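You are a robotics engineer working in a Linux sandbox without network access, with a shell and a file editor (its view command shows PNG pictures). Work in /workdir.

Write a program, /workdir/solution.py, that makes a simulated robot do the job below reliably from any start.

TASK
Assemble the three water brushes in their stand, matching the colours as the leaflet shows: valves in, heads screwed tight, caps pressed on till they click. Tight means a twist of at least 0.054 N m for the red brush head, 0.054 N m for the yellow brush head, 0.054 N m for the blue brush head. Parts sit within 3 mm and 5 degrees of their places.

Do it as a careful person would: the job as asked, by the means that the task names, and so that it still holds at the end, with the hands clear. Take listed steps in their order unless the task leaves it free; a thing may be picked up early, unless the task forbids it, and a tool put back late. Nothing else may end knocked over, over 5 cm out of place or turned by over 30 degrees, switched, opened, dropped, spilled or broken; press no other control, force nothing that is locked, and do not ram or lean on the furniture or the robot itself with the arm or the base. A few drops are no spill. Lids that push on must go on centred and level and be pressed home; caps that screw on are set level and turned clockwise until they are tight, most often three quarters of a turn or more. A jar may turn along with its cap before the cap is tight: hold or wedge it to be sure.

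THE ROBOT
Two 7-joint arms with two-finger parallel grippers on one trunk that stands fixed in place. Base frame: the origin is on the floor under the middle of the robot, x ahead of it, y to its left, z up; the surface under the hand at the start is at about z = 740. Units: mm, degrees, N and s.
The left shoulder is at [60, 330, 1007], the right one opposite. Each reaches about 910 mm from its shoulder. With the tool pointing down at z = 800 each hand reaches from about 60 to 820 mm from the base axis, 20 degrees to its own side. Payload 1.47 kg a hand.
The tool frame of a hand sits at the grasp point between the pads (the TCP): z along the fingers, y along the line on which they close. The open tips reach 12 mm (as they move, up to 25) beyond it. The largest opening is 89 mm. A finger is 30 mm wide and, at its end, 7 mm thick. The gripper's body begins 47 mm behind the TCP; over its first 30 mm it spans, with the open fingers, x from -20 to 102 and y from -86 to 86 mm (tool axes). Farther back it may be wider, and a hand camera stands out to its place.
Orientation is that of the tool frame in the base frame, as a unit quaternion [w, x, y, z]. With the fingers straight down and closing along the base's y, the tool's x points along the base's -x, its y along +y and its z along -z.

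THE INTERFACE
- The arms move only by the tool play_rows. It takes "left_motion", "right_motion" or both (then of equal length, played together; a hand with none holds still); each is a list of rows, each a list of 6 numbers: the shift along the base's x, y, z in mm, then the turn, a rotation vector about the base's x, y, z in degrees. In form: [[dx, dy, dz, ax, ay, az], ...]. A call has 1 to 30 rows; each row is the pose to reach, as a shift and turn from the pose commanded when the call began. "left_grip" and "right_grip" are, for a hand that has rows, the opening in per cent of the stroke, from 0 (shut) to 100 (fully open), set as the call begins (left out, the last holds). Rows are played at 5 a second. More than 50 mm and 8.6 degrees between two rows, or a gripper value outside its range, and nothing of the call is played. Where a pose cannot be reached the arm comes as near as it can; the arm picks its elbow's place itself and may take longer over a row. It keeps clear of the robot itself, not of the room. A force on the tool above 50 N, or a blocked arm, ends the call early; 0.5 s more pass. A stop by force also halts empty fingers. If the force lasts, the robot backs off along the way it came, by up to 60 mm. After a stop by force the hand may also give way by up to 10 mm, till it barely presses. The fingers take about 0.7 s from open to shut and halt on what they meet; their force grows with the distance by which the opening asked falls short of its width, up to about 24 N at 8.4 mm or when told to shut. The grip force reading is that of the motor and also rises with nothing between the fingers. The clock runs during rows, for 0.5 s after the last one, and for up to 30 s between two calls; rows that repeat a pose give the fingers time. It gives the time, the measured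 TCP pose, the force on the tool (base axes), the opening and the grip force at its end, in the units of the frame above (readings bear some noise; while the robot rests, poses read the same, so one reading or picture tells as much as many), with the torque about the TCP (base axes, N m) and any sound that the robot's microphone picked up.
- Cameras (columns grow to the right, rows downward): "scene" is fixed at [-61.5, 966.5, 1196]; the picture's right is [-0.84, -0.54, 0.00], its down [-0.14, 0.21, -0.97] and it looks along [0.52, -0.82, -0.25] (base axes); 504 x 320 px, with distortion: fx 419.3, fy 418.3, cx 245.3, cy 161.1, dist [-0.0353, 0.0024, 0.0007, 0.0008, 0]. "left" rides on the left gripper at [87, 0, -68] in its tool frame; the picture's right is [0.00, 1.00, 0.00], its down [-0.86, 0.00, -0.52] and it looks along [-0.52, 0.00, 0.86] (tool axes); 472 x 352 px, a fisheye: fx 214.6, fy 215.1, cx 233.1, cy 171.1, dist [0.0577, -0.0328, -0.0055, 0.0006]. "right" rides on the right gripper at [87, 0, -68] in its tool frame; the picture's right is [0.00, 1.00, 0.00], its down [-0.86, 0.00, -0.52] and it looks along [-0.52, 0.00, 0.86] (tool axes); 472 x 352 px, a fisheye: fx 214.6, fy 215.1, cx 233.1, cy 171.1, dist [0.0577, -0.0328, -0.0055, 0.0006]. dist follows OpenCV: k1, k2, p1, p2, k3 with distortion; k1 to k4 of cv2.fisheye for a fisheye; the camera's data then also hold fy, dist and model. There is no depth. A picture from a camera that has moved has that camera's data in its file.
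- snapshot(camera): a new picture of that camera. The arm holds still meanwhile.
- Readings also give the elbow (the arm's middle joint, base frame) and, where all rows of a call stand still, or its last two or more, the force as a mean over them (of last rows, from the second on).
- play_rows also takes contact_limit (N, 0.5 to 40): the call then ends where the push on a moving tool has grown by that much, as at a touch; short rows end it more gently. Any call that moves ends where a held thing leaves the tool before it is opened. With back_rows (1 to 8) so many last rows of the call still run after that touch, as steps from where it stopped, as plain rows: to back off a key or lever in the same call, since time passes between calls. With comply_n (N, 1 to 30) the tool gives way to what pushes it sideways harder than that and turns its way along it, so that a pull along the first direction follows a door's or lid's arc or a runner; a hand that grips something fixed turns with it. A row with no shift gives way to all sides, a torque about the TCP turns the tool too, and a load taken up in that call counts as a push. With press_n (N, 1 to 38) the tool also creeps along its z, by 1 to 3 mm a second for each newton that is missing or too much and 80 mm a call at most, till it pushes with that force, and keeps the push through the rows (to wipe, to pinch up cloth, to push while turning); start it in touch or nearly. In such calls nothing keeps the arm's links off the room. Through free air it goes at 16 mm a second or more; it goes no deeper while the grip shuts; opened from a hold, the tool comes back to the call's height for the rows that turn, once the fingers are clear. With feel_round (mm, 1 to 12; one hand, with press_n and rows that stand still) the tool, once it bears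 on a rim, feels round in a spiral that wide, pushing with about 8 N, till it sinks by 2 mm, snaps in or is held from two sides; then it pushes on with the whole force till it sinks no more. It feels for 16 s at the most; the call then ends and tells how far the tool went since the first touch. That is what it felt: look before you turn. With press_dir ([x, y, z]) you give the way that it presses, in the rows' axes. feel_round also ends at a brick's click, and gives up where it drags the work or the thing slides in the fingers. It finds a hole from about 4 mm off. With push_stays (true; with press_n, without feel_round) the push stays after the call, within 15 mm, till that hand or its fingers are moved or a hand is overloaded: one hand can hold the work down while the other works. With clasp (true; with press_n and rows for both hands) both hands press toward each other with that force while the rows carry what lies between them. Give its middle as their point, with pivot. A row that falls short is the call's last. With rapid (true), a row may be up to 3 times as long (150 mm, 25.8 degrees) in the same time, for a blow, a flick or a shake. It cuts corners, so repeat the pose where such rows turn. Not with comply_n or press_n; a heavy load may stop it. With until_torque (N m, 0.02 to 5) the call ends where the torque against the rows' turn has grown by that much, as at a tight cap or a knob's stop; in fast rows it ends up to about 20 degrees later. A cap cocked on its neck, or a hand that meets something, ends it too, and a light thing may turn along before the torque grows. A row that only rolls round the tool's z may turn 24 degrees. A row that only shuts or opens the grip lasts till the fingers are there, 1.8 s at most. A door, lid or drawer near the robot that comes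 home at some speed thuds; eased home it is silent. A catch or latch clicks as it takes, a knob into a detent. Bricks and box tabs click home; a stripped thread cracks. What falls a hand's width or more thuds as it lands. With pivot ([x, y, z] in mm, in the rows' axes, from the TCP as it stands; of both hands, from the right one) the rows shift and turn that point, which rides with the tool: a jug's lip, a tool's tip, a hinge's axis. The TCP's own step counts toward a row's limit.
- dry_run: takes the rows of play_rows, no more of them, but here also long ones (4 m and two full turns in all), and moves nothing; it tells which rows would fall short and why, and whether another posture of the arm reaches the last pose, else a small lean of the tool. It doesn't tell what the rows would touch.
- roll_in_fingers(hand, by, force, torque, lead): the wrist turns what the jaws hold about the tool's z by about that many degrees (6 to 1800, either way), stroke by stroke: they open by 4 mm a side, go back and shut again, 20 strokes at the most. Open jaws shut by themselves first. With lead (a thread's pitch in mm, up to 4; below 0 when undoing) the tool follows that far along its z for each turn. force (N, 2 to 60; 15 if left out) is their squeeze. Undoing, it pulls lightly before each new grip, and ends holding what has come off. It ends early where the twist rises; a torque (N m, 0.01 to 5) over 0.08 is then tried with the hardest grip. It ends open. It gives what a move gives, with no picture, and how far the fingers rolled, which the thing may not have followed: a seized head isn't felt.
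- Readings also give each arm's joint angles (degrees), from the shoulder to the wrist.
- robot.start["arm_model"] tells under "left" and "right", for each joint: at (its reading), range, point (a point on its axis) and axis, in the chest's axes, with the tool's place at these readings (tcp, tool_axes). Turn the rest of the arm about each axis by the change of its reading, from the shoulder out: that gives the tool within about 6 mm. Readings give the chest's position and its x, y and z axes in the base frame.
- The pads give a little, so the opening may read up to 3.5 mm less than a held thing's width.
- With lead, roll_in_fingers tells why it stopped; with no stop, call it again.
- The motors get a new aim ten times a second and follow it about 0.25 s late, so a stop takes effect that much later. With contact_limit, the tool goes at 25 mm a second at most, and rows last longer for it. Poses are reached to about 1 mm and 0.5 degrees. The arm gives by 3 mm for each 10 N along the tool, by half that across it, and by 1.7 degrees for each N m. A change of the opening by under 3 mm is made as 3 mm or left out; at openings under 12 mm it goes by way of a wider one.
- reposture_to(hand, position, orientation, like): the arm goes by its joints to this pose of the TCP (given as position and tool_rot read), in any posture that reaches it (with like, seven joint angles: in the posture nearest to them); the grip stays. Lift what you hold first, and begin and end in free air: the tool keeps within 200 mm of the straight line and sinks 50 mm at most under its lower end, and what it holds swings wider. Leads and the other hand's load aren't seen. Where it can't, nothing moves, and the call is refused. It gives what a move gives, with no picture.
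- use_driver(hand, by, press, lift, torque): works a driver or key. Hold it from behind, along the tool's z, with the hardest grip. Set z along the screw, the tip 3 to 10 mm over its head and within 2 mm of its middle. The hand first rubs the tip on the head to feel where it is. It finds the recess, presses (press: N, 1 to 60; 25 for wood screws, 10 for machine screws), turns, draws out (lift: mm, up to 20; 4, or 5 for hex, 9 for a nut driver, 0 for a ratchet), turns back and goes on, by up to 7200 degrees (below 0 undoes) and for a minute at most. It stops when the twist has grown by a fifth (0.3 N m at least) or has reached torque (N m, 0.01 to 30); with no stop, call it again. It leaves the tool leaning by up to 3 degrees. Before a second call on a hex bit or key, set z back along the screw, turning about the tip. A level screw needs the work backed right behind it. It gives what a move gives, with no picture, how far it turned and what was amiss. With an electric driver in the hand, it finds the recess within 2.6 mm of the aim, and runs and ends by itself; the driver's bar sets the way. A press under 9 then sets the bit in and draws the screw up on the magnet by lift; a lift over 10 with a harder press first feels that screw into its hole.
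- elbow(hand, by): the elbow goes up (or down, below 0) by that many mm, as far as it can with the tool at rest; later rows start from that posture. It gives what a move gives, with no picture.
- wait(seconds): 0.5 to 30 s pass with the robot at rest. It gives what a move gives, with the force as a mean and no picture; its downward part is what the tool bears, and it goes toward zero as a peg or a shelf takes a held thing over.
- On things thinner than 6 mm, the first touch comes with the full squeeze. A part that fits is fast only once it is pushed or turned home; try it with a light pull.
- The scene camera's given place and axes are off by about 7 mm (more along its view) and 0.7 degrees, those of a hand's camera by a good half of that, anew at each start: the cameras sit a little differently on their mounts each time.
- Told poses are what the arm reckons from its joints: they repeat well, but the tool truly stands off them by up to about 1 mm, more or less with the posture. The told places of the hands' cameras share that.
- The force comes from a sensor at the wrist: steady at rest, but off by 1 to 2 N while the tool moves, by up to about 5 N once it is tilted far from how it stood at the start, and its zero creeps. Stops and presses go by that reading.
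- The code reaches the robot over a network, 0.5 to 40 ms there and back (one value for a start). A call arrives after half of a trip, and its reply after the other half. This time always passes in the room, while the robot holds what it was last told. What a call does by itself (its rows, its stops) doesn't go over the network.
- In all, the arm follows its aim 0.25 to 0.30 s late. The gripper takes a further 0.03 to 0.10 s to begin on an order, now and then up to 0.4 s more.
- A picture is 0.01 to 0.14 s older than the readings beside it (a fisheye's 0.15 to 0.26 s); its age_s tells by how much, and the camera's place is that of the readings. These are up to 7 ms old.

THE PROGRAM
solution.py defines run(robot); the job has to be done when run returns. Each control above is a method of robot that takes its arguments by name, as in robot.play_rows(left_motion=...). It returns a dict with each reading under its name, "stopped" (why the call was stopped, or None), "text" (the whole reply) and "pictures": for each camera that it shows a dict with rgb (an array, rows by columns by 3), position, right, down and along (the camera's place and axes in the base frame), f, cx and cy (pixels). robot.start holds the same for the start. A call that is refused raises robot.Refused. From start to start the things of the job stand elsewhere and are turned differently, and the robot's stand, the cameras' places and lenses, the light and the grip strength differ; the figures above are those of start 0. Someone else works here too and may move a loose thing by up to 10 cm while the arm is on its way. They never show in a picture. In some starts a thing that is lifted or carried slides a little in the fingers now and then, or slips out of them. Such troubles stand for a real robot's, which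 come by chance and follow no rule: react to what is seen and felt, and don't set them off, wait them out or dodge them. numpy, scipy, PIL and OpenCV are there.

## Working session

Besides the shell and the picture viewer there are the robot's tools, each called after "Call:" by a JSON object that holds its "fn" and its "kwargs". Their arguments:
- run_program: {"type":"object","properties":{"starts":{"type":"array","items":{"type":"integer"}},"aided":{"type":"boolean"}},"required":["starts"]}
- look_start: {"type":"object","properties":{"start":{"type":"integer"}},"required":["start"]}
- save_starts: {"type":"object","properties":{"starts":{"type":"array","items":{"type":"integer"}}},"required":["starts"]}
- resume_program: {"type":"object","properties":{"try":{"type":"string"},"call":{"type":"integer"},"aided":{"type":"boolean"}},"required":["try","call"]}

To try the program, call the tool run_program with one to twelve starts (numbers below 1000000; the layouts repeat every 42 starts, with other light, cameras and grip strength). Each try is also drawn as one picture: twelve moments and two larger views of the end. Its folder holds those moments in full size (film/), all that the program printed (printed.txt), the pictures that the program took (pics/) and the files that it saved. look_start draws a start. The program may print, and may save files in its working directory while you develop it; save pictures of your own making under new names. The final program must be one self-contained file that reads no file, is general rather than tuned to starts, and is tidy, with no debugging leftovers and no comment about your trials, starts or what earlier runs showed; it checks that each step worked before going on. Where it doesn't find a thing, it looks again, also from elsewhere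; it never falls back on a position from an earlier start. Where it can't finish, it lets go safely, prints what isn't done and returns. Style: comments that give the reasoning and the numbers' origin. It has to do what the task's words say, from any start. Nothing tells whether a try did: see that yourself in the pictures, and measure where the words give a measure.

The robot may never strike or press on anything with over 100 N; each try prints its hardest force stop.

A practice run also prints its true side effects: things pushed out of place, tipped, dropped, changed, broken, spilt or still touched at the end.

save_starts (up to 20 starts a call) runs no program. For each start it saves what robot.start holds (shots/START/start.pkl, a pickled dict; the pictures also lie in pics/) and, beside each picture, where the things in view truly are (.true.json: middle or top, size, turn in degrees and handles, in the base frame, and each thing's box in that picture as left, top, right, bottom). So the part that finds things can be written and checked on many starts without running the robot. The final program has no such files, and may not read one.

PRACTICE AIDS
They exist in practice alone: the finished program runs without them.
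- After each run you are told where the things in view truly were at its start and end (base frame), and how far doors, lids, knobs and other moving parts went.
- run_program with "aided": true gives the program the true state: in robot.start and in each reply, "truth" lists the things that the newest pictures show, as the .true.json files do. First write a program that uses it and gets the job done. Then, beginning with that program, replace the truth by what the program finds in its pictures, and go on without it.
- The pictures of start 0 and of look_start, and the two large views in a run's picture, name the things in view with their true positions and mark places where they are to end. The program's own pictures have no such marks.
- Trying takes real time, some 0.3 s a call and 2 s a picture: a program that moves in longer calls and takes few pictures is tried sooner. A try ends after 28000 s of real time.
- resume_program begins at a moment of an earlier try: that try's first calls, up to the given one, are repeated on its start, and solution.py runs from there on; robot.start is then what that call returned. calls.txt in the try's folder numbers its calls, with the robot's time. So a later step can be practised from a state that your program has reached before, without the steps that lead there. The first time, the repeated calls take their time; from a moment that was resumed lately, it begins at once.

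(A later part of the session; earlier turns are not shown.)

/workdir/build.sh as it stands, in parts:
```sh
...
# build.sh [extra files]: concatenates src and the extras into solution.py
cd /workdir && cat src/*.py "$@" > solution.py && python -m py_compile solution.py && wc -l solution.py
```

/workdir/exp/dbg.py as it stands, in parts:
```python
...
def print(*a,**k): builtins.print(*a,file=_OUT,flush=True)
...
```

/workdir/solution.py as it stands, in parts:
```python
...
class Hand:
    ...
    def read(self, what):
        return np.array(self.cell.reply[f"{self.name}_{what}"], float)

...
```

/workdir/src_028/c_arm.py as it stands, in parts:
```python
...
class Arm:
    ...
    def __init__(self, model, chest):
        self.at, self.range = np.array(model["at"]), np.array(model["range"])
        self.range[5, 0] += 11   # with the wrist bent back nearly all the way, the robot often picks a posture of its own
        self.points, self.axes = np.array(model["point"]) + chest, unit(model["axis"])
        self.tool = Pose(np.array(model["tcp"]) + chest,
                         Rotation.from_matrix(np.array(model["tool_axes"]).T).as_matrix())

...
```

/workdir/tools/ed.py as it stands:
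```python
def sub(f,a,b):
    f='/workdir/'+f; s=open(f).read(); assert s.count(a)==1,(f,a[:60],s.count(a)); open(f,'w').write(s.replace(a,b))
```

```bash
cd /workdir && sed -n 1830,2190p solution.py
```

```text
# Where to try, across the pads and along them. The chamfers catch 1.5 mm; a swing between the pads is hard to see, and
# puts the foot farther off, most of all a long barrel's.
FEELERS = [(0, 0), (0, 1.5), (0, -1.5), (0, 3), (0, -3), (1.5, 0), (-1.5, 0), (0, 4.5), (0, -4.5),
           (1.7, 1.7), (-1.7, -1.7), (-1.7, 1.7), (1.7, -1.7)]


def feel_in(hand, home, kind):
    """Lowers the part by feel. Where it stands on a rim, it is lifted and tried again a little to the side.
    Tells if it went in."""
    depth = ENTRY[kind] - REST[kind]
    height = depth + 3
    for across, along in FEELERS:
        place = home + home.R @ hand.held.pose.R @ [across, along * (1.4 if kind == "barrel" else 1), 0]
        hand.glide(place + Z * height, contact_limit=4)
        stopped = hand.glide(place - 7 * Z, step=1.4, contact_limit=3)
        if not stopped or "blocked" in stopped:   # there is nothing under the part, or something under the arm
            return False
        if 1.5 < hand.pose.p[2] - home.p[2] < depth - 4 and holding(hand):   # it is past the rim, and only rubs
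            hand.glide(place - 2 * Z, step=1.4, contact_limit=6)
        short = hand.pose.p[2] - home.p[2]
        if short < 0.55 * depth or not holding(hand):
            return True
        height = short + 4
        hand.glide(hand.aim + 4 * Z)
    return False


def take_aim(hand, colour, yaw, aside, views):
    """Takes one more picture, and gives the poses for putting the held part in as the pictures now have it."""
    world, kind, planned = hand.cell.world, hand.held.kind, hand.held.pose
    views.append(hand.picture())
    if angle(planned.axis, hand.held.pose.axis) > 15:
        raise Trouble(f"the {hand.held} sits otherwise in the fingers than was planned for")
    barrel = sight_brush(world, colour, views)
    if len(views) == 1:
        check_top(world, colour, barrel, views[0])
    seat = world.seat(kind, colour).nudged([0, 0, 0, 0, 0, yaw])
    seat.p[:2] = barrel(Z * (seat.p[2] + ENTRY[kind] / 2 - barrel.p[2]))[:2]
    return approach(hand.held, seat, aside)


def put(hand, colour):
    """Carries the held part to its place in that colour's socket, sets it in and lets go."""
    world, kind, views = hand.cell.world, hand.held.kind, []
    found = plan_put(hand, hand.held, colour)
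    if found is None:
        raise Trouble(f"the {hand.name} hand can't put the {hand.held} in as it holds it")
    joints, yaw, aside = found
    hand.go(joints, approach(hand.held, world.seat(kind, colour).nudged([0, 0, 0, 0, 0, yaw]), aside)[0])
    check_hold(hand)
    _, risen, over, _ = take_aim(hand, colour, yaw, aside, views)
    if (hand.glide(risen, contact_limit=5) or hand.glide(over, contact_limit=5)) and holding(hand):
        hand.glide(risen + 20 * Z)
        raise StandMoved(f"the {hand.held} met something on its way over the stand")
    _, _, over, home = take_aim(hand, colour, yaw, aside, views)
    # A part that slips out here may well drop in; pressing or screwing it will tell.
    if holding(hand) and not feel_in(hand, home, kind) and holding(hand):
        hand.glide(over + 10 * Z)
        raise Trouble(f"the {hand.held} doesn't go in")
    hand.grip(WIDTH[kind] + 12)
    hand.held = None
    world.built[colour].append(kind)
    hand.glide(hand.aim + (-25 * home.axis * [1, 1, 0] + 12 * Z), step=10.0)
    hand.glide(over + (-45 * home.axis + 25 * Z))


# ---------------------------------------------------------------- making a part fast

ABOVE = STAND_TOP + 205   # the fingertips are then 40 mm over a finished brush
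TWIST = 0.13   # N m: tight is 0.054; the reading has 0.01 of noise, and the thread's own drag is as much
PUSHES = {"barrel": (6, 14), "valve": (6,), "cap": (14, 22, 30)}   # N, tried in turn: push fits take 6 to 30
# How far the fingers lean outward over a brush, how they are rolled for that, and how far they then turn to either side.
# Upright they reach 680 mm from the shoulder, and a lean adds 4 mm a degree. Rolled and leaning by 16 degrees, the shut
# tips have a long, level edge straight under the TCP; a corner would catch in a barrel's mouth.
PRESSING = [(0, 0, 0), (16, 90, 0), (16, -90, 0)]
SCREWING = [(0, 0, 110), (15, 0, 60), (25, 0, 45)]


def get_over(hand, colour, low, opening, stances):
    """Brings a hand, the given one if it can, over a brush and takes a look at that. Returns the hand, the pose that
    has its tips at the height low, and how far it has room to turn from there both ways."""
    world = hand.cell.world
    solids, balls = world.solids(skip_brush=colour), np.vstack([finger_balls(opening), palm_balls(opening)])
    for (lean, roll, sweep), hand in itertools.product(stances, (hand, hand.other)):
        at = np.array([*world.socket(colour).p[:2], low + tip_depth(opening) / np.cos(np.radians(lean))])
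        options = []
        for yaw in range(-120, 121, 15):
            pose = Pose(at, turn(Y, -lean) @ frame(-Z, heading(roll))).spun(yaw - heading_of(at - hand.arm.points[0]))
            high = pose + Z * (ABOVE - at[2])
            if all(map(hand.arm.may_reach, (high, pose.spun(-sweep), pose.spun(sweep)))):
                room = min(clearance(placed(balls, pose.spun(by)), solids) for by in np.arange(-sweep, sweep + 1, 5))
                if room >= 2:
                    options.append((abs(yaw) - 5 * min(room, 15) + hand.cell.whim(60), pose, high))
        for _, pose, high in sorted(options, key=lambda option: option[0]):
            hand.other.park()
            found = postures_along(hand, [high, pose], opening, solids)
            if found and abs(found[1][6]) + sweep < 140:
                hand.grip(opening)
                hand.go(found[1], high)
                sight_brush(world, colour, [hand.picture()])
                return hand, Pose([*world.socket(colour).p[:2], at[2]], pose.R), sweep
    raise Trouble(f"no hand can get over the {colour} brush")


def press(hand, kind, colour):
    """Feels with the shut fingertips that a part is there at its height, and pushes it home: a cap till it clicks."""
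    cell, world = hand.cell, hand.cell.world
    hand, home, _ = get_over(hand, colour, world.seat(kind, colour).p[2] + LENGTH[kind], 0, PRESSING)
    try:
        there = hand.glide(home + 12 * Z, contact_limit=3) or hand.glide(home - 5 * Z, step=1.4, contact_limit=2)
        for force in PUSHES[kind]:
            there = there and hand.glide(home - 20 * Z, step=1.0, contact_limit=force)
            if not there:
                world.built[colour].pop()
                raise Gone(f"there is no {kind} in the {colour} brush")
            down = hand.pose.p[2] < home.p[2] + 3
            if kind == "cap" and cell.clicks and not down:
                raise Trouble(f"the {colour} brush stands too tall")
            if down and (cell.clicks or kind != "cap"):
                return
        raise Amiss(f"the {kind} of the {colour} brush doesn't go home", colour)
    finally:
        hand.glide(home + Z * (ABOVE - home.p[2]))


def screw(hand, colour):
    """Turns a head down in strokes, some three turns in all, till the twist stays high with the wrist at rest."""
    world, opening = hand.cell.world, WIDTH["head"] + 12
    hand, middle, sweep = get_over(hand, colour, world.seat("head", colour).p[2] + 10, opening, SCREWING)
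    try:
        if hand.glide(middle, contact_limit=3):
            raise Trouble(f"the fingers don't get round the {colour} head")
        for _ in range(1100 // sweep):
            hand.spin(middle, -sweep)
            hand.grip(0)
            if hand.opening < WIDTH["head"] - 3.5:
                world.built[colour].pop()
                raise Gone(f"there is no head on the {colour} brush")
            at_rest = hand.read("torque")[2]
            # The thread's start jolts the wrist too. Only on its seat does the twist keep growing, by 0.012 N m a degree.
            if hand.spin(middle, sweep - 10, 12.0, until_torque=0.05):
                stop = -turn_between(middle.R, hand.pose.R)[2]
                for more in range(3, 31, 3):
                    hand.spin(middle, stop + more)
                    if hand.read("torque")[2] - at_rest >= TWIST:
                        return
            hand.grip(opening)
        raise Amiss(f"the {colour} head doesn't get tight", colour)
    finally:
        hand.grip(opening)
        hand.glide(hand.aim + Z * (ABOVE - hand.aim.p[2]))


def take_out(hand, colour):
    """Lifts a valve, head or cap that hasn't gone home off its brush, however it sits there. The tips keep over what
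    it should have gone into."""
    world, kind = hand.cell.world, hand.cell.world.built[colour][-1]
    seat = world.seat(kind, colour)
    hand, at, _ = get_over(hand, colour, seat.p[2] + BEARING[kind][0] + (2.5 if kind == "valve" else 14), WIDTH[kind] + 22,
                           [(0, 0, 0), (15, 0, 0)])
    hand.glide(at, contact_limit=3)
    hand.grip(0)
    world.fast.discard((world.built[colour].pop(), colour))
    hand.held = Part(kind, None if kind == "valve" else colour, hand.pose.inverse() @ seat)
    hand.glide(at + Z * (ABOVE - at.p[2]), step=10.0)


# ---------------------------------------------------------------- the job

PATIENCE = 12   # setbacks in a row before the brushes that lack a part are given up


def take(cell, part, colours, least):
    """Picks a part up with a grasp of at least that merit which suits one of the colours' places (None: any grasp).
    Returns (hand, colour), or None if there is no such grasp."""
    for hand, colour in itertools.product(cell.nearest_first(part.middle), colours):
        if any(grasp.merit >= least for grasp in grasps(cell.world, part, colour is not None)):
            hand.other.park()
            plan = plan_pick(hand, part, colour)
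            if plan and plan[0].merit >= least:
                pick(hand, part, *plan)
                return hand, colour
    return None


def make_room(cell, part):
    """Carries off the neighbour that is most in the way of the fingers, or else pushes the part itself clear, or
    else moves it with any hold at all. Returns the part as it lies then."""
    world = cell.world
    for other in sorted(world.loose, key=lambda other: np.linalg.norm(other.middle - part.middle)):
        if other is not part and rooms(part.vertices(), np.zeros((1, 3)), other.solids(), table=False)[0] < 20 and grasps(world, other, False):
            examine(cell.nearest_first(other.middle)[0], other)
            taken = take(cell, other, [None], 0.2)
            if taken:
                lay_down(taken[0])
                return part
    if not any(shove(hand, part) for hand in cell.nearest_first(part.middle)):
        taken = take(cell, part, [None], -1)
        if not taken:
            raise Trouble(f"the fingers can't get at the {part}")
        return lay_down(taken[0])
    return part


def graspable(cell, part, least):
    plans = (plan_pick(hand, part) for hand in cell.nearest_first(part.middle))
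    return any(plan and plan[0].merit >= least for plan in plans)


def walled_in(cell, part):
    """Whether a part can be had now, but no longer when its turn comes and the brushes stand before it."""
    world = cell.world
    built, world.built = world.built, dict.fromkeys(COLOURS, KINDS[:KINDS.index(part.kind) + 1])
    later = not near(world.brush_solids(), part.middle, 220) or graspable(cell, part, 0.4)
    world.built = built
    return not later and graspable(cell, part, 0.4)


def clear_the_way(cell):
    """Lays parts that would be walled in somewhere better, while the stand is still empty."""
    for part in list(cell.world.loose):
        for hand in cell.hands.values():
            hand.park()
        if part.kind != "barrel" and walled_in(cell, part):
            examine(cell.nearest_first(part.middle)[0], part)
            taken = take(cell, part, [None], 0.2)
            if taken:
                lay_down(taken[0])


def fetch(cell, part, colours):
    """Takes a part so that it can be put in, and returns (hand, colour). Where it lies too awkwardly for that, it is
    laid somewhere better first."""
    for moved in range(4):
        examine(cell.nearest_first(part.middle)[0], part)
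        taken = take(cell, part, colours, 0.5) or not moved and take(cell, part, [None], 0.7) \
            or take(cell, part, colours, 0.2) or take(cell, part, [None], 0.2)
        if not taken:
            part = make_room(cell, part)
        elif taken[1] and holding_square(taken[0]):
            return taken
        else:
            part = lay_down(taken[0])
    raise Trouble(f"the fingers find no hold on the {part}")


def bring(cell, kind, colours):
    """Puts the handiest part of a kind into one of the colours' brushes. Returns (hand, colour)."""
    world = cell.world
    parts = [part for part in world.loose if part.kind == kind and part.colour in (None, *colours)]
    if not parts:
        raise Gone(f"no {kind} is in sight")
    part = max(parts, key=lambda part: max([grasp.merit for grasp in grasps(world, part)] + [-1]) + cell.whim(3))
    hand, colour = fetch(cell, part, [part.colour] if part.colour else colours)
    for last in (False, False, True):
        try:
            put(hand, colour)
            return hand, colour
        except Trouble as trouble:
            if last or not holding(hand) or isinstance(trouble, Amiss):
                raise
            print(trouble)
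            cell.setbacks += 1
            if isinstance(trouble, StandMoved):
                seek_stand(hand)


def free_hands(cell):
    """Lays down what the hands hold. Tells if one has lost its part."""
    lost = False
    for hand in cell.hands.values():
        if holding(hand):
            lay_down(hand)
        elif hand.held:
            hand.held, lost = None, True
    return lost


def recover(cell, trouble):
    """Undoes what went wrong, and looks the table over if anything isn't where it was thought to be."""
    world, lost = cell.world, free_hands(cell)
    if isinstance(trouble, Amiss) and world.built[trouble.colour] == ["barrel"]:
        world.fast.discard(("barrel", trouble.colour))   # it is then felt for and pressed anew
    elif isinstance(trouble, Amiss):
        take_out(cell.nearest_first(world.socket(trouble.colour).p)[0], trouble.colour)
        free_hands(cell)
    if lost or isinstance(trouble, (Gone, StandMoved, Amiss)) or cell.setbacks % 3 == 0:
        take_stock(cell)


def next_step(world, colours):
    """The leaflet's first kind of part that isn't home in all of these brushes, and those that lack it."""
    for kind in KINDS:
        lacking = [colour for colour in colours if (kind, colour) not in world.fast]
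        if lacking:
            return kind, lacking
    return None, []


def fit_one(cell, kind, colours):
    """Gets a part of that kind home in one of the brushes; one that is in already comes first."""
    world = cell.world
    colour = next((colour for colour in colours if kind in world.built[colour]), None)
    if colour:
        hand = cell.nearest_first(world.socket(colour).p)[0]
    else:
        cell.clicks = 0
        hand, colour = bring(cell, kind, colours)
    if kind == "head":
        screw(hand, colour)
    else:
        press(hand, kind, colour)
    world.fast.add((kind, colour))


def assemble(cell):
    """Takes the leaflet's steps in turn, each for all three brushes, and tries anew what fails."""
    world, colours, trouble, most = cell.world, list(COLOURS), None, 0
    while next_step(world, colours)[0]:
        try:
            if trouble:
                recover(cell, trouble)
            if not any(world.built.values()) and cell.setbacks < 2:
                clear_the_way(cell)
            kind, lacking = next_step(world, colours)
            # One stubborn brush shall not hold up the others.
            fit_one(cell, kind, lacking if cell.setbacks < 3 else [lacking[cell.setbacks % len(lacking)]])
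            trouble = None
        except (Trouble, cell.robot.Refused) as error:
            print(error)
            cell.setbacks, trouble = cell.setbacks + 1, error
        if len(world.fast) > most:
            cell.setbacks, most = 0, len(world.fast)
        elif cell.setbacks >= PATIENCE:
            cell.setbacks, colours = 0, [colour for colour in colours if colour not in next_step(world, colours)[1]]


def withdraw(cell):
    """Leaves the hands empty and clear of the table."""
    for hand, _ in itertools.product(cell.hands.values(), range(3)):
        try:
            if holding(hand):
                lay_down(hand)
            hand.park()
        except (Trouble, cell.robot.Refused) as error:
            print(error)
            cell.setbacks += 1


def run(robot):
    cell = Cell(robot)
    try:
        explore(cell)
        assemble(cell)
    except (Trouble, robot.Refused) as error:
        print(error)
    withdraw(cell)
    undone = [f"{colour} {kind}" for kind in KINDS for colour in COLOURS if (kind, colour) not in cell.world.fast]
    print("Not done: " + ", ".join(undone) if undone else "All three brushes are assembled.")
```

```bash
cd /workdir && python - <<'E'
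import re,glob
for f in sorted(glob.glob('src/*.py')):
    s=open(f).read()
    t=s.rstrip('\n')+'\n'
    if t!=s: print('trailing',f); open(f,'w').write(t)
exec(open('tools/ed.py').read())
sub('src/c_arm.py',"# with the wrist bent back nearly all the way, the robot often picks a posture of its own","# near the wrist's backward limit, the robot would pick a posture of its own")
E
./build.sh; grep -n -i "truth\|open(\|pickle\|import " solution.py; awk 'length>150' solution.py | wc -l; awk '{if(length>m)m=length}END{print m}' solution.py; python - <<'E'
import re
s=open('/workdir/solution.py').read()
print([s[:m.start()].count('\n') for m in re.finditer(r'\n\n\n\n',s)])
E
python -m pyflakes solution.py 2>&1 | head; diff <(cat src_028/*.py) solution.py
```

```text
trailing src/a_base.py
trailing src/b_world.py
trailing src/c_arm.py
trailing src/d_motion.py
2180 solution.py
5:import copy
6:import functools
7:import itertools
9:import cv2
10:import numpy as np
11:from scipy.optimize import least_squares
12:from scipy.spatial.transform import Rotation
1
151
[]
python3.13: No module named pyflakes
127,128d126
< 
< 
316,317d313
< 
< 
370c366
<         self.range[5, 0] += 11   # with the wrist bent back nearly all the way, the robot often picks a posture of its own
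---
>         self.range[5, 0] += 11   # near the wrist's backward limit, the robot would pick a posture of its own
444,445d439
< 
< 
707,708d700
< 
< 
```

```bash
cd /workdir && grep -n -B3 '^# ------' solution.py | head -70; cp -r src src_029; cp solution.py solution_029.py
```

```text
124-    @property
125-    def axis(self):
126-        return self.R[:, 2]
127:# ---------------------------------------------------------------- what stands on the table
--
311-        if (np.maximum(low - solid.pose.p, solid.pose.p - high) - solid.reach).max() < least:
312-            least = min(least, float((solid.distance(centres) - radii).min()))
313-    return least
314:# ---------------------------------------------------------------- the robot's shape and joints
--
437-        spans = ((points[1], points[3], 68, 5), (points[3], forearm, 62, 2), (forearm, points[4], 54, 8),
438-                 (points[4], points[4], 84, 1))
439-        return np.vstack([np.column_stack([np.linspace(a, b, n), np.full(n, r)]) for a, b, r, n in spans])
440:# ---------------------------------------------------------------- moving
--
700-        return sorted(self.hands.values(), key=lambda hand: -hand.side * point[1])
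701-
702-
703:# ---------------------------------------------------------------- pictures
--
808-        return cv2.erode(free, np.ones((3, 3), np.uint8))
809-
810-
811:# ---------------------------------------------------------------- laying a known shape over its edges in pictures
--
908-    return best if best[1] > fits[0][1] + clearly else fits[0]
909-
910-
911:# ---------------------------------------------------------------- finding the fixtures
--
1085-    return [Heap(plan, labels == label) for label in range(1, count)]
1086-
1087-
1088:# ---------------------------------------------------------------- finding the parts
--
1286-    return found
1287-
1288-
1289:# ---------------------------------------------------------------- choosing how to hold a part
--
1520-    return None
1521-
1522-
1523:# ---------------------------------------------------------------- getting to know the table
--
1604-    world.clutter = find_clutter(world, views)   # a huddle of parts may have passed for clutter
1605-
1606-
1607:# ---------------------------------------------------------------- picking a part up
--
1751-    raise Trouble(f"there is no room to lay the {held} down")
1752-
1753-
1754:# ---------------------------------------------------------------- putting a part in
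--
1885-    hand.glide(over + (-45 * home.axis + 25 * Z))
1886-
1887-
1888:# ---------------------------------------------------------------- making a part fast
--
1986-    hand.glide(at + Z * (ABOVE - at.p[2]), step=10.0)
1987-
1988-
1989:# ---------------------------------------------------------------- the job
```

Call:
{"fn": "run_program", "kwargs": {"starts": [164,165,166,167,168,169,170,171,172,173,174,175]}}

```text
start 164: the program ran to its end; ended at 1165 s after 667 calls; force stops 0; side effects: none; picture: runs/029_start164/film.png
truly, at the start (base frame, mm): water brush stand middle [521.0, 7.0, 758.0], turned 83.0 degrees; red water brush barrel middle [597.0, 178.0, 768.0], turned -94.0 degrees; yellow water brush barrel middle [607.0, 302.0, 768.0], turned -94.0 degrees; flow valve middle [674.0, 136.0, 760.0], turned -44.0 degrees; blue water brush barrel middle [602.0, 240.0, 768.0], turned -94.0 degrees; flow valve middle [719.0, 154.0, 760.0], turned 5.0 degrees; red brush head middle [680.0, -100.0, 749.0], turned 115.0 degrees; red brush cap middle [554.0, -294.0, 759.0], turned 138.0 degrees; yellow brush head middle [455.0, -218.0, 750.0], turned 175.0 degrees; yellow brush cap middle [722.0, -258.0, 759.0], turned -150.0 degrees; blue brush head middle [603.0, -117.0, 752.0], turned 172.0 degrees; blue brush cap middle [653.0, -245.0, 759.0], turned 50.0 degrees; water brush parts board middle [631.0, 238.0, 751.0], turned -94.0 degrees; water brush parts board middle [635.0, -230.0, 748.0], turned -90.0 degrees
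truly, at the end (base frame, mm): water brush stand middle [521.0, 7.0, 758.0], turned 83.0 degrees; red water brush barrel middle [510.0, -48.0, 799.0], turned -99.0 degrees; yellow water brush barrel middle [517.0, 7.0, 799.0], turned -99.0 degrees; blue water brush barrel middle [524.0, 63.0, 799.0], turned -98.0 degrees; red brush head middle [510.0, -48.0, 867.0], turned -9.0 degrees; red brush cap middle [510.0, -48.0, 890.0], turned -105.0 degrees; yellow brush head middle [517.0, 7.0, 868.0], turned -98.0 degrees; yellow brush cap middle [517.0, 7.0, 890.0], turned 155.0 degrees; blue brush head middle [524.0, 63.0, 870.0], turned -158.0 degrees; blue brush cap middle [524.0, 63.0, 890.0], turned 35.0 degrees; red painting shirt middle [562.0, -537.0, 762.0], its own corners (two of the hem, then the upper outer ends) [[542.0, -579.0, 741.0], [577.0, -544.0, 762.0], [496.0, -621.0, 743.0], [637.0, -569.0, 741.0]], the middle of its top edge [484.0, -437.0, 744.0], 24% lying open
the blue cap isn't where it seemed to be
All three brushes are assembled.

start 165: the program ran to its end; ended at 1291 s after 758 calls; force stops 0; side effects: none; picture: runs/029_start165/film.png
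truly, at the start (base frame, mm): water brush stand middle [640.0, 49.0, 758.0], turned 12.0 degrees; red water brush barrel middle [676.0, 243.0, 768.0], turned -74.0 degrees; flow valve middle [586.0, 279.0, 751.0], turned -97.0 degrees; yellow water brush barrel middle [641.0, 362.0, 768.0], turned -74.0 degrees; flow valve middle [824.0, 384.0, 746.0], turned 107.0 degrees; blue water brush barrel middle [659.0, 303.0, 768.0], turned -74.0 degrees; flow valve middle [699.0, 220.0, 760.0], turned -170.0 degrees; red brush head middle [770.0, -185.0, 758.0], turned -91.0 degrees; red brush cap middle [803.0, -57.0, 750.0], turned 15.0 degrees; yellow brush head middle [754.0, -268.0, 759.0], turned -168.0 degrees; yellow brush cap middle [683.0, -119.0, 759.0], turned -36.0 degrees; blue brush head middle [715.0, -293.0, 752.0], turned 166.0 degrees; blue brush cap middle [593.0, -202.0, 759.0], turned 78.0 degrees; water brush parts board middle [685.0, -180.0, 748.0], turned -90.0 degrees; red painting shirt middle [612.0, -487.0, 762.0], its own corners (two of the hem, then the upper outer ends) [[592.0, -529.0, 741.0], [627.0, -494.0, 762.0], [546.0, -571.0, 743.0], [687.0, -519.0, 741.0]], the middle of its top edge [534.0, -387.0, 744.0], 24% lying open
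truly, at the end (base frame, mm): water brush stand middle [640.0, 49.0, 758.0], turned 12.0 degrees; red water brush barrel middle [585.0, 41.0, 799.0], turned -170.0 degrees; yellow water brush barrel middle [639.0, 53.0, 799.0], turned -170.0 degrees; blue water brush barrel middle [694.0, 64.0, 799.0], turned -171.0 degrees; red brush head middle [585.0, 41.0, 867.0], turned -139.0 degrees; red brush cap middle [585.0, 41.0, 890.0], turned 99.0 degrees; yellow brush head middle [639.0, 53.0, 868.0], turned -117.0 degrees; yellow brush cap middle [639.0, 53.0, 890.0], turned -69.0 degrees; blue brush head middle [694.0, 64.0, 870.0], turned -112.0 degrees; blue brush cap middle [694.0, 64.0, 890.0], turned -94.0 degrees; red painting shirt middle [612.0, -487.0, 762.0], its own corners (two of the hem, then the upper outer ends) [[592.0, -529.0, 741.0], [627.0, -494.0, 762.0], [546.0, -571.0, 743.0], [687.0, -519.0, 741.0]], the middle of its top edge [534.0, -387.0, 744.0], 24% lying open; water brush parts board middle [687.0, 311.0, 751.0], turned -74.0 degrees
All three brushes are assembled.

start 166: the program ran to its end; ended at 1150 s after 659 calls; force stops 0; side effects: none; picture: runs/029_start166/film.png
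truly, at the start (base frame, mm): water brush stand middle [590.0, 1.0, 758.0], turned -75.0 degrees; red water brush barrel middle [612.0, 163.0, 768.0], turned -84.0 degrees; flow valve middle [482.0, 259.0, 746.0], turned -84.0 degrees; yellow water brush barrel middle [599.0, 286.0, 768.0], turned -84.0 degrees; blue water brush barrel middle [605.0, 225.0, 768.0], turned -84.0 degrees; flow valve middle [738.0, 128.0, 751.0], turned -139.0 degrees; red brush head middle [680.0, -152.0, 758.0], turned -89.0 degrees; red brush cap middle [452.0, -222.0, 750.0], turned -154.0 degrees; yellow brush head middle [580.0, -277.0, 759.0], turned -79.0 degrees; yellow brush cap middle [639.0, -234.0, 759.0], turned 87.0 degrees; blue brush head middle [642.0, -177.0, 758.0], turned 20.0 degrees; blue brush cap middle [556.0, -144.0, 759.0], turned -51.0 degrees; water brush parts board middle [636.0, -236.0, 748.0], turned -89.0 degrees; water brush parts board middle [634.0, 227.0, 751.0], turned -84.0 degrees
truly, at the end (base frame, mm): water brush stand middle [590.0, 1.0, 758.0], turned -76.0 degrees; red water brush barrel middle [580.0, 56.0, 799.0], turned -77.0 degrees; flow valve middle [594.0, 2.0, 851.0], turned -106.0 degrees; yellow water brush barrel middle [594.0, 2.0, 799.0], turned -78.0 degrees; flow valve middle [608.0, -52.0, 851.0], turned -29.0 degrees; blue water brush barrel middle [608.0, -52.0, 799.0], turned -77.0 degrees; flow valve middle [580.0, 57.0, 851.0], turned -94.0 degrees; red brush head middle [580.0, 56.0, 867.0], turned 136.0 degrees; red brush cap middle [580.0, 56.0, 890.0], turned -48.0 degrees; yellow brush head middle [594.0, 2.0, 868.0], turned -143.0 degrees; yellow brush cap middle [594.0, 2.0, 890.0], turned -154.0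 degrees; blue brush head middle [608.0, -52.0, 870.0], turned -101.0 degrees; blue brush cap middle [608.0, -52.0, 890.0], turned -179.0 degrees; red painting shirt middle [562.0, -537.0, 762.0], its own corners (two of the hem, then the upper outer ends) [[542.0, -579.0, 741.0], [577.0, -544.0, 762.0], [496.0, -621.0, 743.0], [637.0, -569.0, 741.0]], the middle of its top edge [484.0, -437.0, 744.0], 24% lying open
All three brushes are assembled.

start 167: the program ran to its end; ended at 1286 s after 750 calls; force stops 0; side effects: none; picture: runs/029_start167/film.png
truly, at the start (base frame, mm): water brush stand middle [597.0, -23.0, 758.0], turned -155.0 degrees; red water brush barrel middle [611.0, 112.0, 768.0], turned -90.0 degrees; flow valve middle [523.0, 228.0, 746.0], turned -93.0 degrees; yellow water brush barrel middle [610.0, 236.0, 768.0], turned -90.0 degrees; flow valve middle [553.0, 77.0, 760.0], turned 143.0 degrees; blue water brush barrel middle [610.0, 174.0, 768.0], turned -90.0 degrees; red brush head middle [709.0, -349.0, 759.0], turned 61.0 degrees; red brush cap middle [669.0, -292.0, 759.0], turned -116.0 degrees; yellow brush head middle [476.0, -200.0, 750.0], turned -2.0 degrees; yellow brush cap middle [630.0, -330.0, 759.0], turned -25.0 degrees; blue brush head middle [529.0, -238.0, 759.0], turned -144.0 degrees; blue brush cap middle [650.0, -181.0, 759.0], turned -141.0 degrees; water brush parts board middle [639.0, 174.0, 751.0], turned -90.0 degrees
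truly, at the end (base frame, mm): water brush stand middle [597.0, -23.0, 758.0], turned -155.0 degrees; red water brush barrel middle [650.0, -3.0, 799.0], turned -158.0 degrees; yellow water brush barrel middle [599.0, -27.0, 799.0], turned -157.0 degrees; flow valve middle [650.0, -3.0, 851.0], turned 104.0 degrees; blue water brush barrel middle [548.0, -50.0, 799.0], turned -158.0 degrees; flow valve middle [599.0, -27.0, 851.0], turned -51.0 degrees; red brush head middle [650.0, -3.0, 867.0], turned -125.0 degrees; red brush cap middle [650.0, -3.0, 890.0], turned -85.0 degrees; yellow brush head middle [599.0, -27.0, 868.0], turned 127.0 degrees; yellow brush cap middle [599.0, -27.0, 890.0], turned -167.0 degrees; blue brush head middle [548.0, -50.0, 870.0], turned -142.0 degrees; blue brush cap middle [548.0, -50.0, 890.0], turned -141.0 degrees; red painting shirt middle [562.0, -587.0, 762.0], its own corners (two of the hem, then the upper outer ends) [[542.0, -629.0, 741.0], [577.0, -594.0, 762.0], [496.0, -671.0, 743.0], [637.0, -619.0, 741.0]], the middle of its top edge [484.0, -487.0, 744.0], 24% lying open; water brush parts board middle [635.0, -280.0, 748.0], turned -90.0 degrees
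the valve isn't between the fingers
the yellow head has moved
All three brushes are assembled.

start 168: the program ran to its end; ended at 1179 s after 682 calls; force stops 0; side effects: none; picture: runs/029_start168/film.png
truly, at the start (base frame, mm): water brush stand middle [542.0, -48.0, 758.0], turned 104.0 degrees; red water brush barrel middle [566.0, 134.0, 768.0], turned -97.0 degrees; flow valve middle [674.0, 92.0, 760.0], turned -151.0 degrees; yellow water brush barrel middle [581.0, 257.0, 768.0], turned -97.0 degrees; flow valve middle [705.0, 276.0, 760.0], turned -31.0 degrees; blue water brush barrel middle [573.0, 195.0, 768.0], turned -97.0 degrees; flow valve middle [599.0, 286.0, 760.0], turned 6.0 degrees; red brush head middle [792.0, -296.0, 750.0], turned 172.0 degrees; red brush cap middle [767.0, -206.0, 750.0], turned 8.0 degrees; yellow brush head middle [622.0, -375.0, 759.0], turned -170.0 degrees; yellow brush cap middle [757.0, -360.0, 750.0], turned 3.0 degrees; blue brush head middle [540.0, -208.0, 758.0], turned -10.0 degrees; blue brush cap middle [636.0, -252.0, 759.0], turned 88.0 degrees; red painting shirt middle [562.0, -587.0, 762.0], its own corners (two of the hem, then the upper outer ends) [[542.0, -629.0, 741.0], [577.0, -594.0, 762.0], [496.0, -671.0, 743.0], [637.0, -619.0, 741.0]], the middle of its top edge [484.0, -487.0, 744.0], 24% lying open; water brush parts board middle [602.0, 192.0, 751.0], turned -97.0 degrees
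truly, at the end (base frame, mm): water brush stand middle [489.0, -46.0, 758.0], turned 92.0 degrees; red water brush barrel middle [487.0, -102.0, 799.0], turned -90.0 degrees; flow valve middle [483.0, 10.0, 851.0], turned -102.0 degrees; yellow water brush barrel middle [485.0, -46.0, 799.0], turned -90.0 degrees; flow valve middle [487.0, -102.0, 851.0], turned 58.0 degrees; blue water brush barrel middle [483.0, 10.0, 799.0], turned -90.0 degrees; flow valve middle [485.0, -46.0, 851.0], turned 22.0 degrees; red brush head middle [487.0, -102.0, 867.0], turned 170.0 degrees; red brush cap middle [487.0, -102.0, 890.0], turned 90.0 degrees; yellow brush head middle [485.0, -46.0, 868.0], turned -159.0 degrees; yellow brush cap middle [485.0, -46.0, 891.0], turned -77.0 degrees; blue brush head middle [483.0, 10.0, 870.0], turned -165.0 degrees; blue brush cap middle [483.0, 10.0, 890.0], turned 170.0 degrees; red painting shirt middle [562.0, -587.0, 762.0], its own corners (two of the hem, then the upper outer ends) [[542.0, -629.0, 741.0], [577.0, -594.0, 762.0], [496.0, -671.0, 743.0], [637.0, -619.0, 741.0]], the middle of its top edge [484.0, -487.0, 744.0], 24% lying open; water brush parts board middle [635.0, -280.0, 748.0], turned -90.0 degrees
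All three brushes are assembled.

start 169: the program ran to its end; ended at 1142 s after 662 calls; force stops 0; side effects: none; picture: runs/029_start169/film.png
truly, at the start (base frame, mm): water brush stand middle [536.0, 79.0, 758.0], turned 8.0 degrees; red water brush barrel middle [611.0, 216.0, 768.0], turned -88.0 degrees; flow valve middle [697.0, 388.0, 751.0], turned 130.0 degrees; yellow water brush barrel middle [606.0, 340.0, 768.0], turned -88.0 degrees; flow valve middle [729.0, 186.0, 760.0], turned 179.0 degrees; blue water brush barrel middle [608.0, 278.0, 768.0], turned -88.0 degrees; flow valve middle [667.0, 182.0, 760.0], turned -101.0 degrees; red brush head middle [575.0, -238.0, 778.0], turned 36.0 degrees; red brush cap middle [679.0, -341.0, 750.0], turned 95.0 degrees; yellow brush head middle [684.0, -116.0, 759.0], turned 175.0 degrees; yellow brush cap middle [611.0, -161.0, 759.0], turned 111.0 degrees; blue brush head middle [751.0, -188.0, 749.0], turned 1.0 degrees; blue brush cap middle [639.0, -200.0, 759.0], turned 114.0 degrees; water brush parts board middle [637.0, 279.0, 751.0], turned -88.0 degrees; water brush parts board middle [622.0, -174.0, 748.0], turned -87.0 degrees
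truly, at the end (base frame, mm): water brush stand middle [536.0, 79.0, 758.0], turned 8.0 degrees; red water brush barrel middle [480.0, 75.0, 799.0], turned -174.0 degrees; yellow water brush barrel middle [536.0, 83.0, 799.0], turned -174.0 degrees; blue water brush barrel middle [591.0, 91.0, 799.0], turned -173.0 degrees; red brush head middle [480.0, 75.0, 867.0], turned 135.0 degrees; red brush cap middle [480.0, 75.0, 890.0], turned -125.0 degrees; yellow brush head middle [535.0, 83.0, 868.0], turned -98.0 degrees; yellow brush cap middle [535.0, 83.0, 890.0], turned -122.0 degrees; blue brush head middle [591.0, 91.0, 870.0], turned 34.0 degrees; blue brush cap middle [591.0, 91.0, 890.0], turned -84.0 degrees; red painting shirt middle [562.0, -487.0, 762.0], its own corners (two of the hem, then the upper outer ends) [[542.0, -529.0, 741.0], [577.0, -494.0, 762.0], [496.0, -571.0, 743.0], [637.0, -519.0, 741.0]], the middle of its top edge [484.0, -387.0, 744.0], 24% lying open; water brush parts board middle [637.0, 279.0, 751.0], turned -88.0 degrees
no head is in sight
All three brushes are assembled.

start 170: the program ran to its end; ended at 1102 s after 626 calls; force stops 0; side effects: none; picture: runs/029_start170/film.png
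truly, at the start (base frame, mm): water brush stand middle [587.0, 39.0, 758.0], turned 16.0 degrees; red water brush barrel middle [614.0, 166.0, 768.0], turned -88.0 degrees; flow valve middle [536.0, 218.0, 751.0], turned -56.0 degrees; yellow water brush barrel middle [610.0, 290.0, 768.0], turned -88.0 degrees; flow valve middle [728.0, 327.0, 760.0], turned 50.0 degrees; blue water brush barrel middle [612.0, 228.0, 768.0], turned -88.0 degrees; flow valve middle [609.0, 134.0, 760.0], turned -82.0 degrees; red brush head middle [652.0, -277.0, 758.0], turned 152.0 degrees; red brush cap middle [771.0, -253.0, 750.0], turned 168.0 degrees; yellow brush head middle [787.0, -328.0, 750.0], turned -50.0 degrees; yellow brush cap middle [538.0, -148.0, 759.0], turned 5.0 degrees; blue brush head middle [686.0, -364.0, 750.0], turned 146.0 degrees; blue brush cap middle [536.0, -321.0, 758.0], turned 104.0 degrees; water brush parts board middle [641.0, 229.0, 751.0], turned -88.0 degrees; water brush parts board middle [627.0, -222.0, 748.0], turned -85.0 degrees
truly, at the end (base frame, mm): water brush stand middle [587.0, 39.0, 758.0], turned 16.0 degrees; red water brush barrel middle [532.0, 28.0, 799.0], turned -167.0 degrees; yellow water brush barrel middle [586.0, 43.0, 799.0], turned -167.0 degrees; blue water brush barrel middle [640.0, 58.0, 799.0], turned -167.0 degrees; red brush head middle [532.0, 28.0, 867.0], turned -123.0 degrees; red brush cap middle [532.0, 28.0, 890.0], turned 41.0 degrees; yellow brush head middle [586.0, 43.0, 868.0], turned -26.0 degrees; yellow brush cap middle [586.0, 43.0, 890.0], turned -77.0 degrees; blue brush head middle [640.0, 58.0, 870.0], turned -141.0 degrees; blue brush cap middle [640.0, 58.0, 890.0], turned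 -106.0 degrees; red painting shirt middle [562.0, -537.0, 762.0], its own corners (two of the hem, then the upper outer ends) [[542.0, -579.0, 741.0], [577.0, -544.0, 762.0], [496.0, -621.0, 743.0], [637.0, -569.0, 741.0]], the middle of its top edge [484.0, -437.0, 744.0], 24% lying open
All three brushes are assembled.

start 171: the program ran to its end; ended at 1223 s after 709 calls; force stops 0; side effects: none; picture: runs/029_start171/film.png
truly, at the start (base frame, mm): water brush stand middle [532.0, -1.0, 758.0], turned 67.0 degrees; red water brush barrel middle [606.0, 168.0, 768.0], turned -90.0 degrees; flow valve middle [680.0, 125.0, 751.0], turned -142.0 degrees; yellow water brush barrel middle [606.0, 292.0, 768.0], turned -90.0 degrees; flow valve middle [682.0, 344.0, 746.0], turned -180.0 degrees; blue water brush barrel middle [606.0, 230.0, 768.0], turned -90.0 degrees; flow valve middle [615.0, 138.0, 760.0], turned 101.0 degrees; red brush head middle [642.0, -354.0, 750.0], turned 7.0 degrees; red brush cap middle [663.0, -300.0, 759.0], turned -148.0 degrees; yellow brush head middle [555.0, -221.0, 759.0], turned -12.0 degrees; yellow brush cap middle [670.0, -127.0, 758.0], turned -15.0 degrees; blue brush head middle [452.0, -331.0, 750.0], turned -148.0 degrees; blue brush cap middle [648.0, -216.0, 759.0], turned -74.0 degrees; water brush parts board middle [635.0, 230.0, 751.0], turned -90.0 degrees; water brush parts board middle [635.0, -230.0, 748.0], turned -90.0 degrees
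truly, at the end (base frame, mm): water brush stand middle [532.0, -1.0, 758.0], turned 67.0 degrees; red water brush barrel middle [507.0, -51.0, 799.0], turned -115.0 degrees; flow valve middle [528.0, 1.0, 851.0], turned 133.0 degrees; yellow water brush barrel middle [528.0, 1.0, 799.0], turned -113.0 degrees; flow valve middle [550.0, 52.0, 851.0], turned -120.0 degrees; blue water brush barrel middle [551.0, 52.0, 799.0], turned -113.0 degrees; flow valve middle [507.0, -51.0, 851.0], turned 34.0 degrees; red brush head middle [507.0, -51.0, 867.0], turned -9.0 degrees; red brush cap middle [507.0, -51.0, 891.0], turned -134.0 degrees; yellow brush head middle [528.0, 1.0, 868.0], turned 112.0 degrees; yellow brush cap middle [528.0, 1.0, 890.0], turned 159.0 degrees; blue brush head middle [551.0, 52.0, 870.0], turned -51.0 degrees; blue brush cap middle [551.0, 52.0, 890.0], turned 160.0 degrees; red painting shirt middle [562.0, -537.0, 762.0], its own corners (two of the hem, then the upper outer ends) [[542.0, -579.0, 741.0], [577.0, -544.0, 762.0], [496.0, -621.0, 743.0], [637.0, -569.0, 741.0]], the middle of its top edge [484.0, -437.0, 744.0], 24% lying open
the fingers met something on their way down to the yellow head
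the right arm took another posture than the one that was checked
All three brushes are assembled.

start 172: the program ran to its end; ended at 1198 s after 697 calls; force stops 0; side effects: none; picture: runs/029_start172/film.png
truly, at the start (base frame, mm): water brush stand middle [553.0, 67.0, 758.0], turned -54.0 degrees; red water brush barrel middle [618.0, 221.0, 768.0], turned -83.0 degrees; flow valve middle [801.0, 311.0, 746.0], turned -118.0 degrees; yellow water brush barrel middle [603.0, 344.0, 768.0], turned -83.0 degrees; flow valve middle [655.0, 450.0, 746.0], turned 166.0 degrees; blue water brush barrel middle [611.0, 282.0, 768.0], turned -83.0 degrees; flow valve middle [608.0, 253.0, 760.0], turned -169.0 degrees; red brush head middle [646.0, -9.0, 750.0], turned 92.0 degrees; red brush cap middle [660.0, -261.0, 759.0], turned 37.0 degrees; yellow brush head middle [718.0, -212.0, 759.0], turned 115.0 degrees; yellow brush cap middle [533.0, -164.0, 759.0], turned 147.0 degrees; blue brush head middle [729.0, -173.0, 758.0], turned -109.0 degrees; blue brush cap middle [723.0, -94.0, 759.0], turned -90.0 degrees; red painting shirt middle [562.0, -487.0, 762.0], its own corners (two of the hem, then the upper outer ends) [[542.0, -529.0, 741.0], [576.0, -494.0, 762.0], [495.0, -571.0, 743.0], [636.0, -519.0, 741.0]], the middle of its top edge [484.0, -387.0, 744.0], 24% lying open; water brush parts board middle [640.0, 286.0, 751.0], turned -83.0 degrees
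truly, at the end (base frame, mm): water brush stand middle [553.0, 67.0, 758.0], turned -54.0 degrees; red water brush barrel middle [524.0, 115.0, 799.0], turned -56.0 degrees; flow valve middle [588.0, 24.0, 851.0], turned -48.0 degrees; yellow water brush barrel middle [556.0, 69.0, 799.0], turned -56.0 degrees; flow valve middle [556.0, 69.0, 851.0], turned -78.0 degrees; blue water brush barrel middle [589.0, 24.0, 799.0], turned -56.0 degrees; flow valve middle [524.0, 115.0, 851.0], turned 161.0 degrees; red brush head middle [524.0, 115.0, 867.0], turned 96.0 degrees; red brush cap middle [524.0, 115.0, 890.0], turned -129.0 degrees; yellow brush head middle [556.0, 69.0, 868.0], turned 168.0 degrees; yellow brush cap middle [556.0, 69.0, 890.0], turned -109.0 degrees; blue brush head middle [589.0, 24.0, 870.0], turned -119.0 degrees; blue brush cap middle [589.0, 24.0, 890.0], turned -114.0 degrees; red painting shirt middle [562.0, -487.0, 762.0], its own corners (two of the hem, then the upper outer ends) [[542.0, -529.0, 741.0], [576.0, -494.0, 762.0], [495.0, -571.0, 743.0], [636.0, -519.0, 741.0]], the middle of its top edge [484.0, -387.0, 744.0], 24% lying open; water brush parts board middle [640.0, 286.0, 751.0], turned -83.0 degrees
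All three brushes are assembled.

start 173: the program ran to its end; ended at 1359 s after 784 calls; force stops 0; side effects: none; picture: runs/029_start173/film.png
truly, at the start (base frame, mm): water brush stand middle [646.0, 93.0, 758.0], turned -179.0 degrees; red water brush barrel middle [664.0, 212.0, 768.0], turned -89.0 degrees; flow valve middle [844.0, 206.0, 746.0], turned -33.0 degrees; yellow water brush barrel middle [663.0, 336.0, 768.0], turned -89.0 degrees; flow valve middle [632.0, 372.0, 760.0], turned -102.0 degrees; blue water brush barrel middle [663.0, 274.0, 768.0], turned -89.0 degrees; flow valve middle [665.0, 178.0, 760.0], turned -61.0 degrees; red brush head middle [717.0, -119.0, 758.0], turned -26.0 degrees; red brush cap middle [687.0, -71.0, 756.0], turned 31.0 degrees; yellow brush head middle [639.0, -56.0, 750.0], turned 60.0 degrees; yellow brush cap middle [815.0, -205.0, 750.0], turned -7.0 degrees; blue brush head middle [568.0, -123.0, 752.0], turned 142.0 degrees; blue brush cap middle [696.0, -172.0, 759.0], turned -32.0 degrees; red painting shirt middle [612.0, -487.0, 762.0], its own corners (two of the hem, then the upper outer ends) [[592.0, -529.0, 741.0], [627.0, -494.0, 762.0], [546.0, -571.0, 743.0], [687.0, -519.0, 741.0]], the middle of its top edge [534.0, -387.0, 744.0], 24% lying open; water brush parts board middle [692.0, 275.0, 751.0], turned -89.0 degrees
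truly, at the end (base frame, mm): water brush stand middle [646.0, 93.0, 758.0], turned -179.0 degrees; red water brush barrel middle [702.0, 90.0, 799.0], turned 179.0 degrees; yellow water brush barrel middle [646.0, 89.0, 799.0], turned 180.0 degrees; blue water brush barrel middle [590.0, 88.0, 799.0], turned 179.0 degrees; red brush head middle [702.0, 90.0, 867.0], turned -120.0 degrees; red brush cap middle [702.0, 90.0, 891.0], turned 159.0 degrees; yellow brush head middle [646.0, 89.0, 868.0], turned 10.0 degrees; yellow brush cap middle [646.0, 89.0, 890.0], turned 121.0 degrees; blue brush head middle [590.0, 88.0, 870.0], turned -117.0 degrees; blue brush cap middle [590.0, 88.0, 890.0], turned -169.0 degrees; red painting shirt middle [612.0, -487.0, 762.0], its own corners (two of the hem, then the upper outer ends) [[592.0, -529.0, 741.0], [627.0, -494.0, 762.0], [546.0, -571.0, 743.0], [687.0, -519.0, 741.0]], the middle of its top edge [534.0, -387.0, 744.0], 24% lying open
All three brushes are assembled.

start 174: the program ran to its end; ended at 480 s after 271 calls; force stops 0; side effects: pen valve0 is still touched; picture: runs/029_start174/film.png
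truly, at the start (base frame, mm): water brush stand middle [675.0, 48.0, 758.0], turned -160.0 degrees; red water brush barrel middle [669.0, 225.0, 768.0], turned -110.0 degrees; flow valve middle [829.0, 348.0, 751.0], turned 138.0 degrees; yellow water brush barrel middle [712.0, 341.0, 768.0], turned -110.0 degrees; flow valve middle [775.0, 357.0, 760.0], turned 97.0 degrees; blue water brush barrel middle [690.0, 283.0, 768.0], turned -110.0 degrees; flow valve middle [736.0, 191.0, 760.0], turned 171.0 degrees; red brush head middle [694.0, -276.0, 759.0], turned -41.0 degrees; red brush cap middle [732.0, -121.0, 759.0], turned -45.0 degrees; yellow brush head middle [640.0, -143.0, 759.0], turned -53.0 degrees; yellow brush cap middle [668.0, -212.0, 759.0], turned -41.0 degrees; blue brush head middle [738.0, -170.0, 759.0], turned -66.0 degrees; blue brush cap middle [917.0, -199.0, 750.0], turned 4.0 degrees; water brush parts board middle [717.0, 273.0, 751.0], turned -110.0 degrees; water brush parts board middle [735.0, -180.0, 748.0], turned -90.0 degrees
truly, at the end (base frame, mm): water brush stand middle [675.0, 48.0, 758.0], turned -160.0 degrees; red water brush barrel middle [729.0, 64.0, 799.0], turned -160.0 degrees; flow valve middle [829.0, 348.0, 820.0], turned 138.0 degrees; yellow water brush barrel middle [676.0, 44.0, 799.0], turned -160.0 degrees; flow valve middle [729.0, 64.0, 851.0], turned 45.0 degrees; blue water brush barrel middle [624.0, 24.0, 799.0], turned -160.0 degrees; flow valve middle [677.0, 44.0, 851.0], turned -4.0 degrees; red brush head middle [694.0, -276.0, 759.0], turned -41.0 degrees; red brush cap middle [732.0, -121.0, 759.0], turned -45.0 degrees; yellow brush head middle [640.0, -143.0, 759.0], turned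 -53.0 degrees; yellow brush cap middle [668.0, -212.0, 759.0], turned -41.0 degrees; blue brush head middle [738.0, -170.0, 759.0], turned -66.0 degrees; blue brush cap middle [917.0, -199.0, 750.0], turned 4.0 degrees; water brush parts board middle [717.0, 273.0, 751.0], turned -110.0 degrees; water brush leaflet middle [981.0, 39.0, 873.0], turned -90.0 degrees; red painting shirt middle [662.0, -487.0, 762.0], its own corners (two of the hem, then the upper outer ends) [[642.0, -529.0, 741.0], [677.0, -494.0, 762.0], [596.0, -571.0, 743.0], [737.0, -519.0, 741.0]], the middle of its top edge [584.0, -387.0, 744.0], 24% lying open
there is no room to lay the valve down
there is no room to lay the valve down
there is no room to lay the valve down
there is no room to lay the valve down
there is no room to lay the valve down
there is no room to lay the valve down
there is no room to lay the valve down
there is no room to lay the valve down
there is no room to lay the valve down
there is no room to lay the valve down
there is no room to lay the valve down
there is no room to lay the valve down
there is no room to lay the valve down
there is no room to lay the valve down
there is no room to lay the valve down
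there is no room to lay the valve down
there is no room to lay the valve down
there is no room to lay the valve down
there is no room to lay the valve down
there is no room to lay the valve down
there is no room to lay the valve down
there is no room to lay the valve down
there is no room to lay the valve down
there is no room to lay the valve down
there is no room to lay the valve down
there is no room to lay the valve down
there is no room to lay the valve down
Not done: blue valve, red head, yellow head, blue head, red cap, yellow cap, blue cap

start 175: the program ran to its end; ended at 1207 s after 705 calls; force stops 0; side effects: none; picture: runs/029_start175/film.png
truly, at the start (base frame, mm): water brush stand middle [529.0, -107.0, 758.0], turned 100.0 degrees; red water brush barrel middle [591.0, 68.0, 768.0], turned -90.0 degrees; flow valve middle [676.0, 123.0, 760.0], turned -89.0 degrees; yellow water brush barrel middle [591.0, 192.0, 768.0], turned -90.0 degrees; flow valve middle [604.0, 225.0, 760.0], turned 145.0 degrees; blue water brush barrel middle [591.0, 130.0, 768.0], turned -90.0 degrees; flow valve middle [729.0, 113.0, 751.0], turned 40.0 degrees; red brush head middle [450.0, -350.0, 750.0], turned -172.0 degrees; red brush cap middle [619.0, -426.0, 759.0], turned 77.0 degrees; yellow brush head middle [646.0, -289.0, 759.0], turned 16.0 degrees; yellow brush cap middle [645.0, -364.0, 759.0], turned -103.0 degrees; blue brush head middle [730.0, -326.0, 759.0], turned -10.0 degrees; blue brush cap middle [457.0, -239.0, 750.0], turned 177.0 degrees; water brush parts board middle [635.0, -330.0, 748.0], turned -90.0 degrees; water brush parts board middle [620.0, 130.0, 751.0], turned -90.0 degrees; red painting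 shirt middle [562.0, -637.0, 762.0], its own corners (two of the hem, then the upper outer ends) [[542.0, -679.0, 741.0], [577.0, -644.0, 762.0], [496.0, -721.0, 743.0], [637.0, -669.0, 741.0]], the middle of its top edge [484.0, -537.0, 744.0], 24% lying open
truly, at the end (base frame, mm): water brush stand middle [529.0, -107.0, 758.0], turned 100.0 degrees; red water brush barrel middle [534.0, -163.0, 799.0], turned -82.0 degrees; flow valve middle [515.0, -52.0, 851.0], turned -123.0 degrees; yellow water brush barrel middle [525.0, -108.0, 799.0], turned -81.0 degrees; flow valve middle [525.0, -108.0, 851.0], turned -7.0 degrees; blue water brush barrel middle [515.0, -52.0, 799.0], turned -82.0 degrees; flow valve middle [534.0, -163.0, 851.0], turned -3.0 degrees; red brush head middle [534.0, -163.0, 867.0], turned -67.0 degrees; red brush cap middle [534.0, -163.0, 890.0], turned -119.0 degrees; yellow brush head middle [525.0, -108.0, 868.0], turned -145.0 degrees; yellow brush cap middle [525.0, -108.0, 890.0], turned 163.0 degrees; blue brush head middle [515.0, -52.0, 870.0], turned -21.0 degrees; blue brush cap middle [515.0, -52.0, 890.0], turned -59.0 degrees; red painting shirt middle [562.0, -637.0, 762.0], its own corners (two of the hem, then the upper outer ends) [[542.0, -679.0, 741.0], [577.0, -644.0, 762.0], [496.0, -721.0, 743.0], [637.0, -669.0, 741.0]], the middle of its top edge [484.0, -537.0, 744.0], 24% lying open; water brush parts board middle [635.0, -330.0, 748.0], turned -90.0 degrees
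the valve isn't where it seemed to be
All three brushes are assembled.
```

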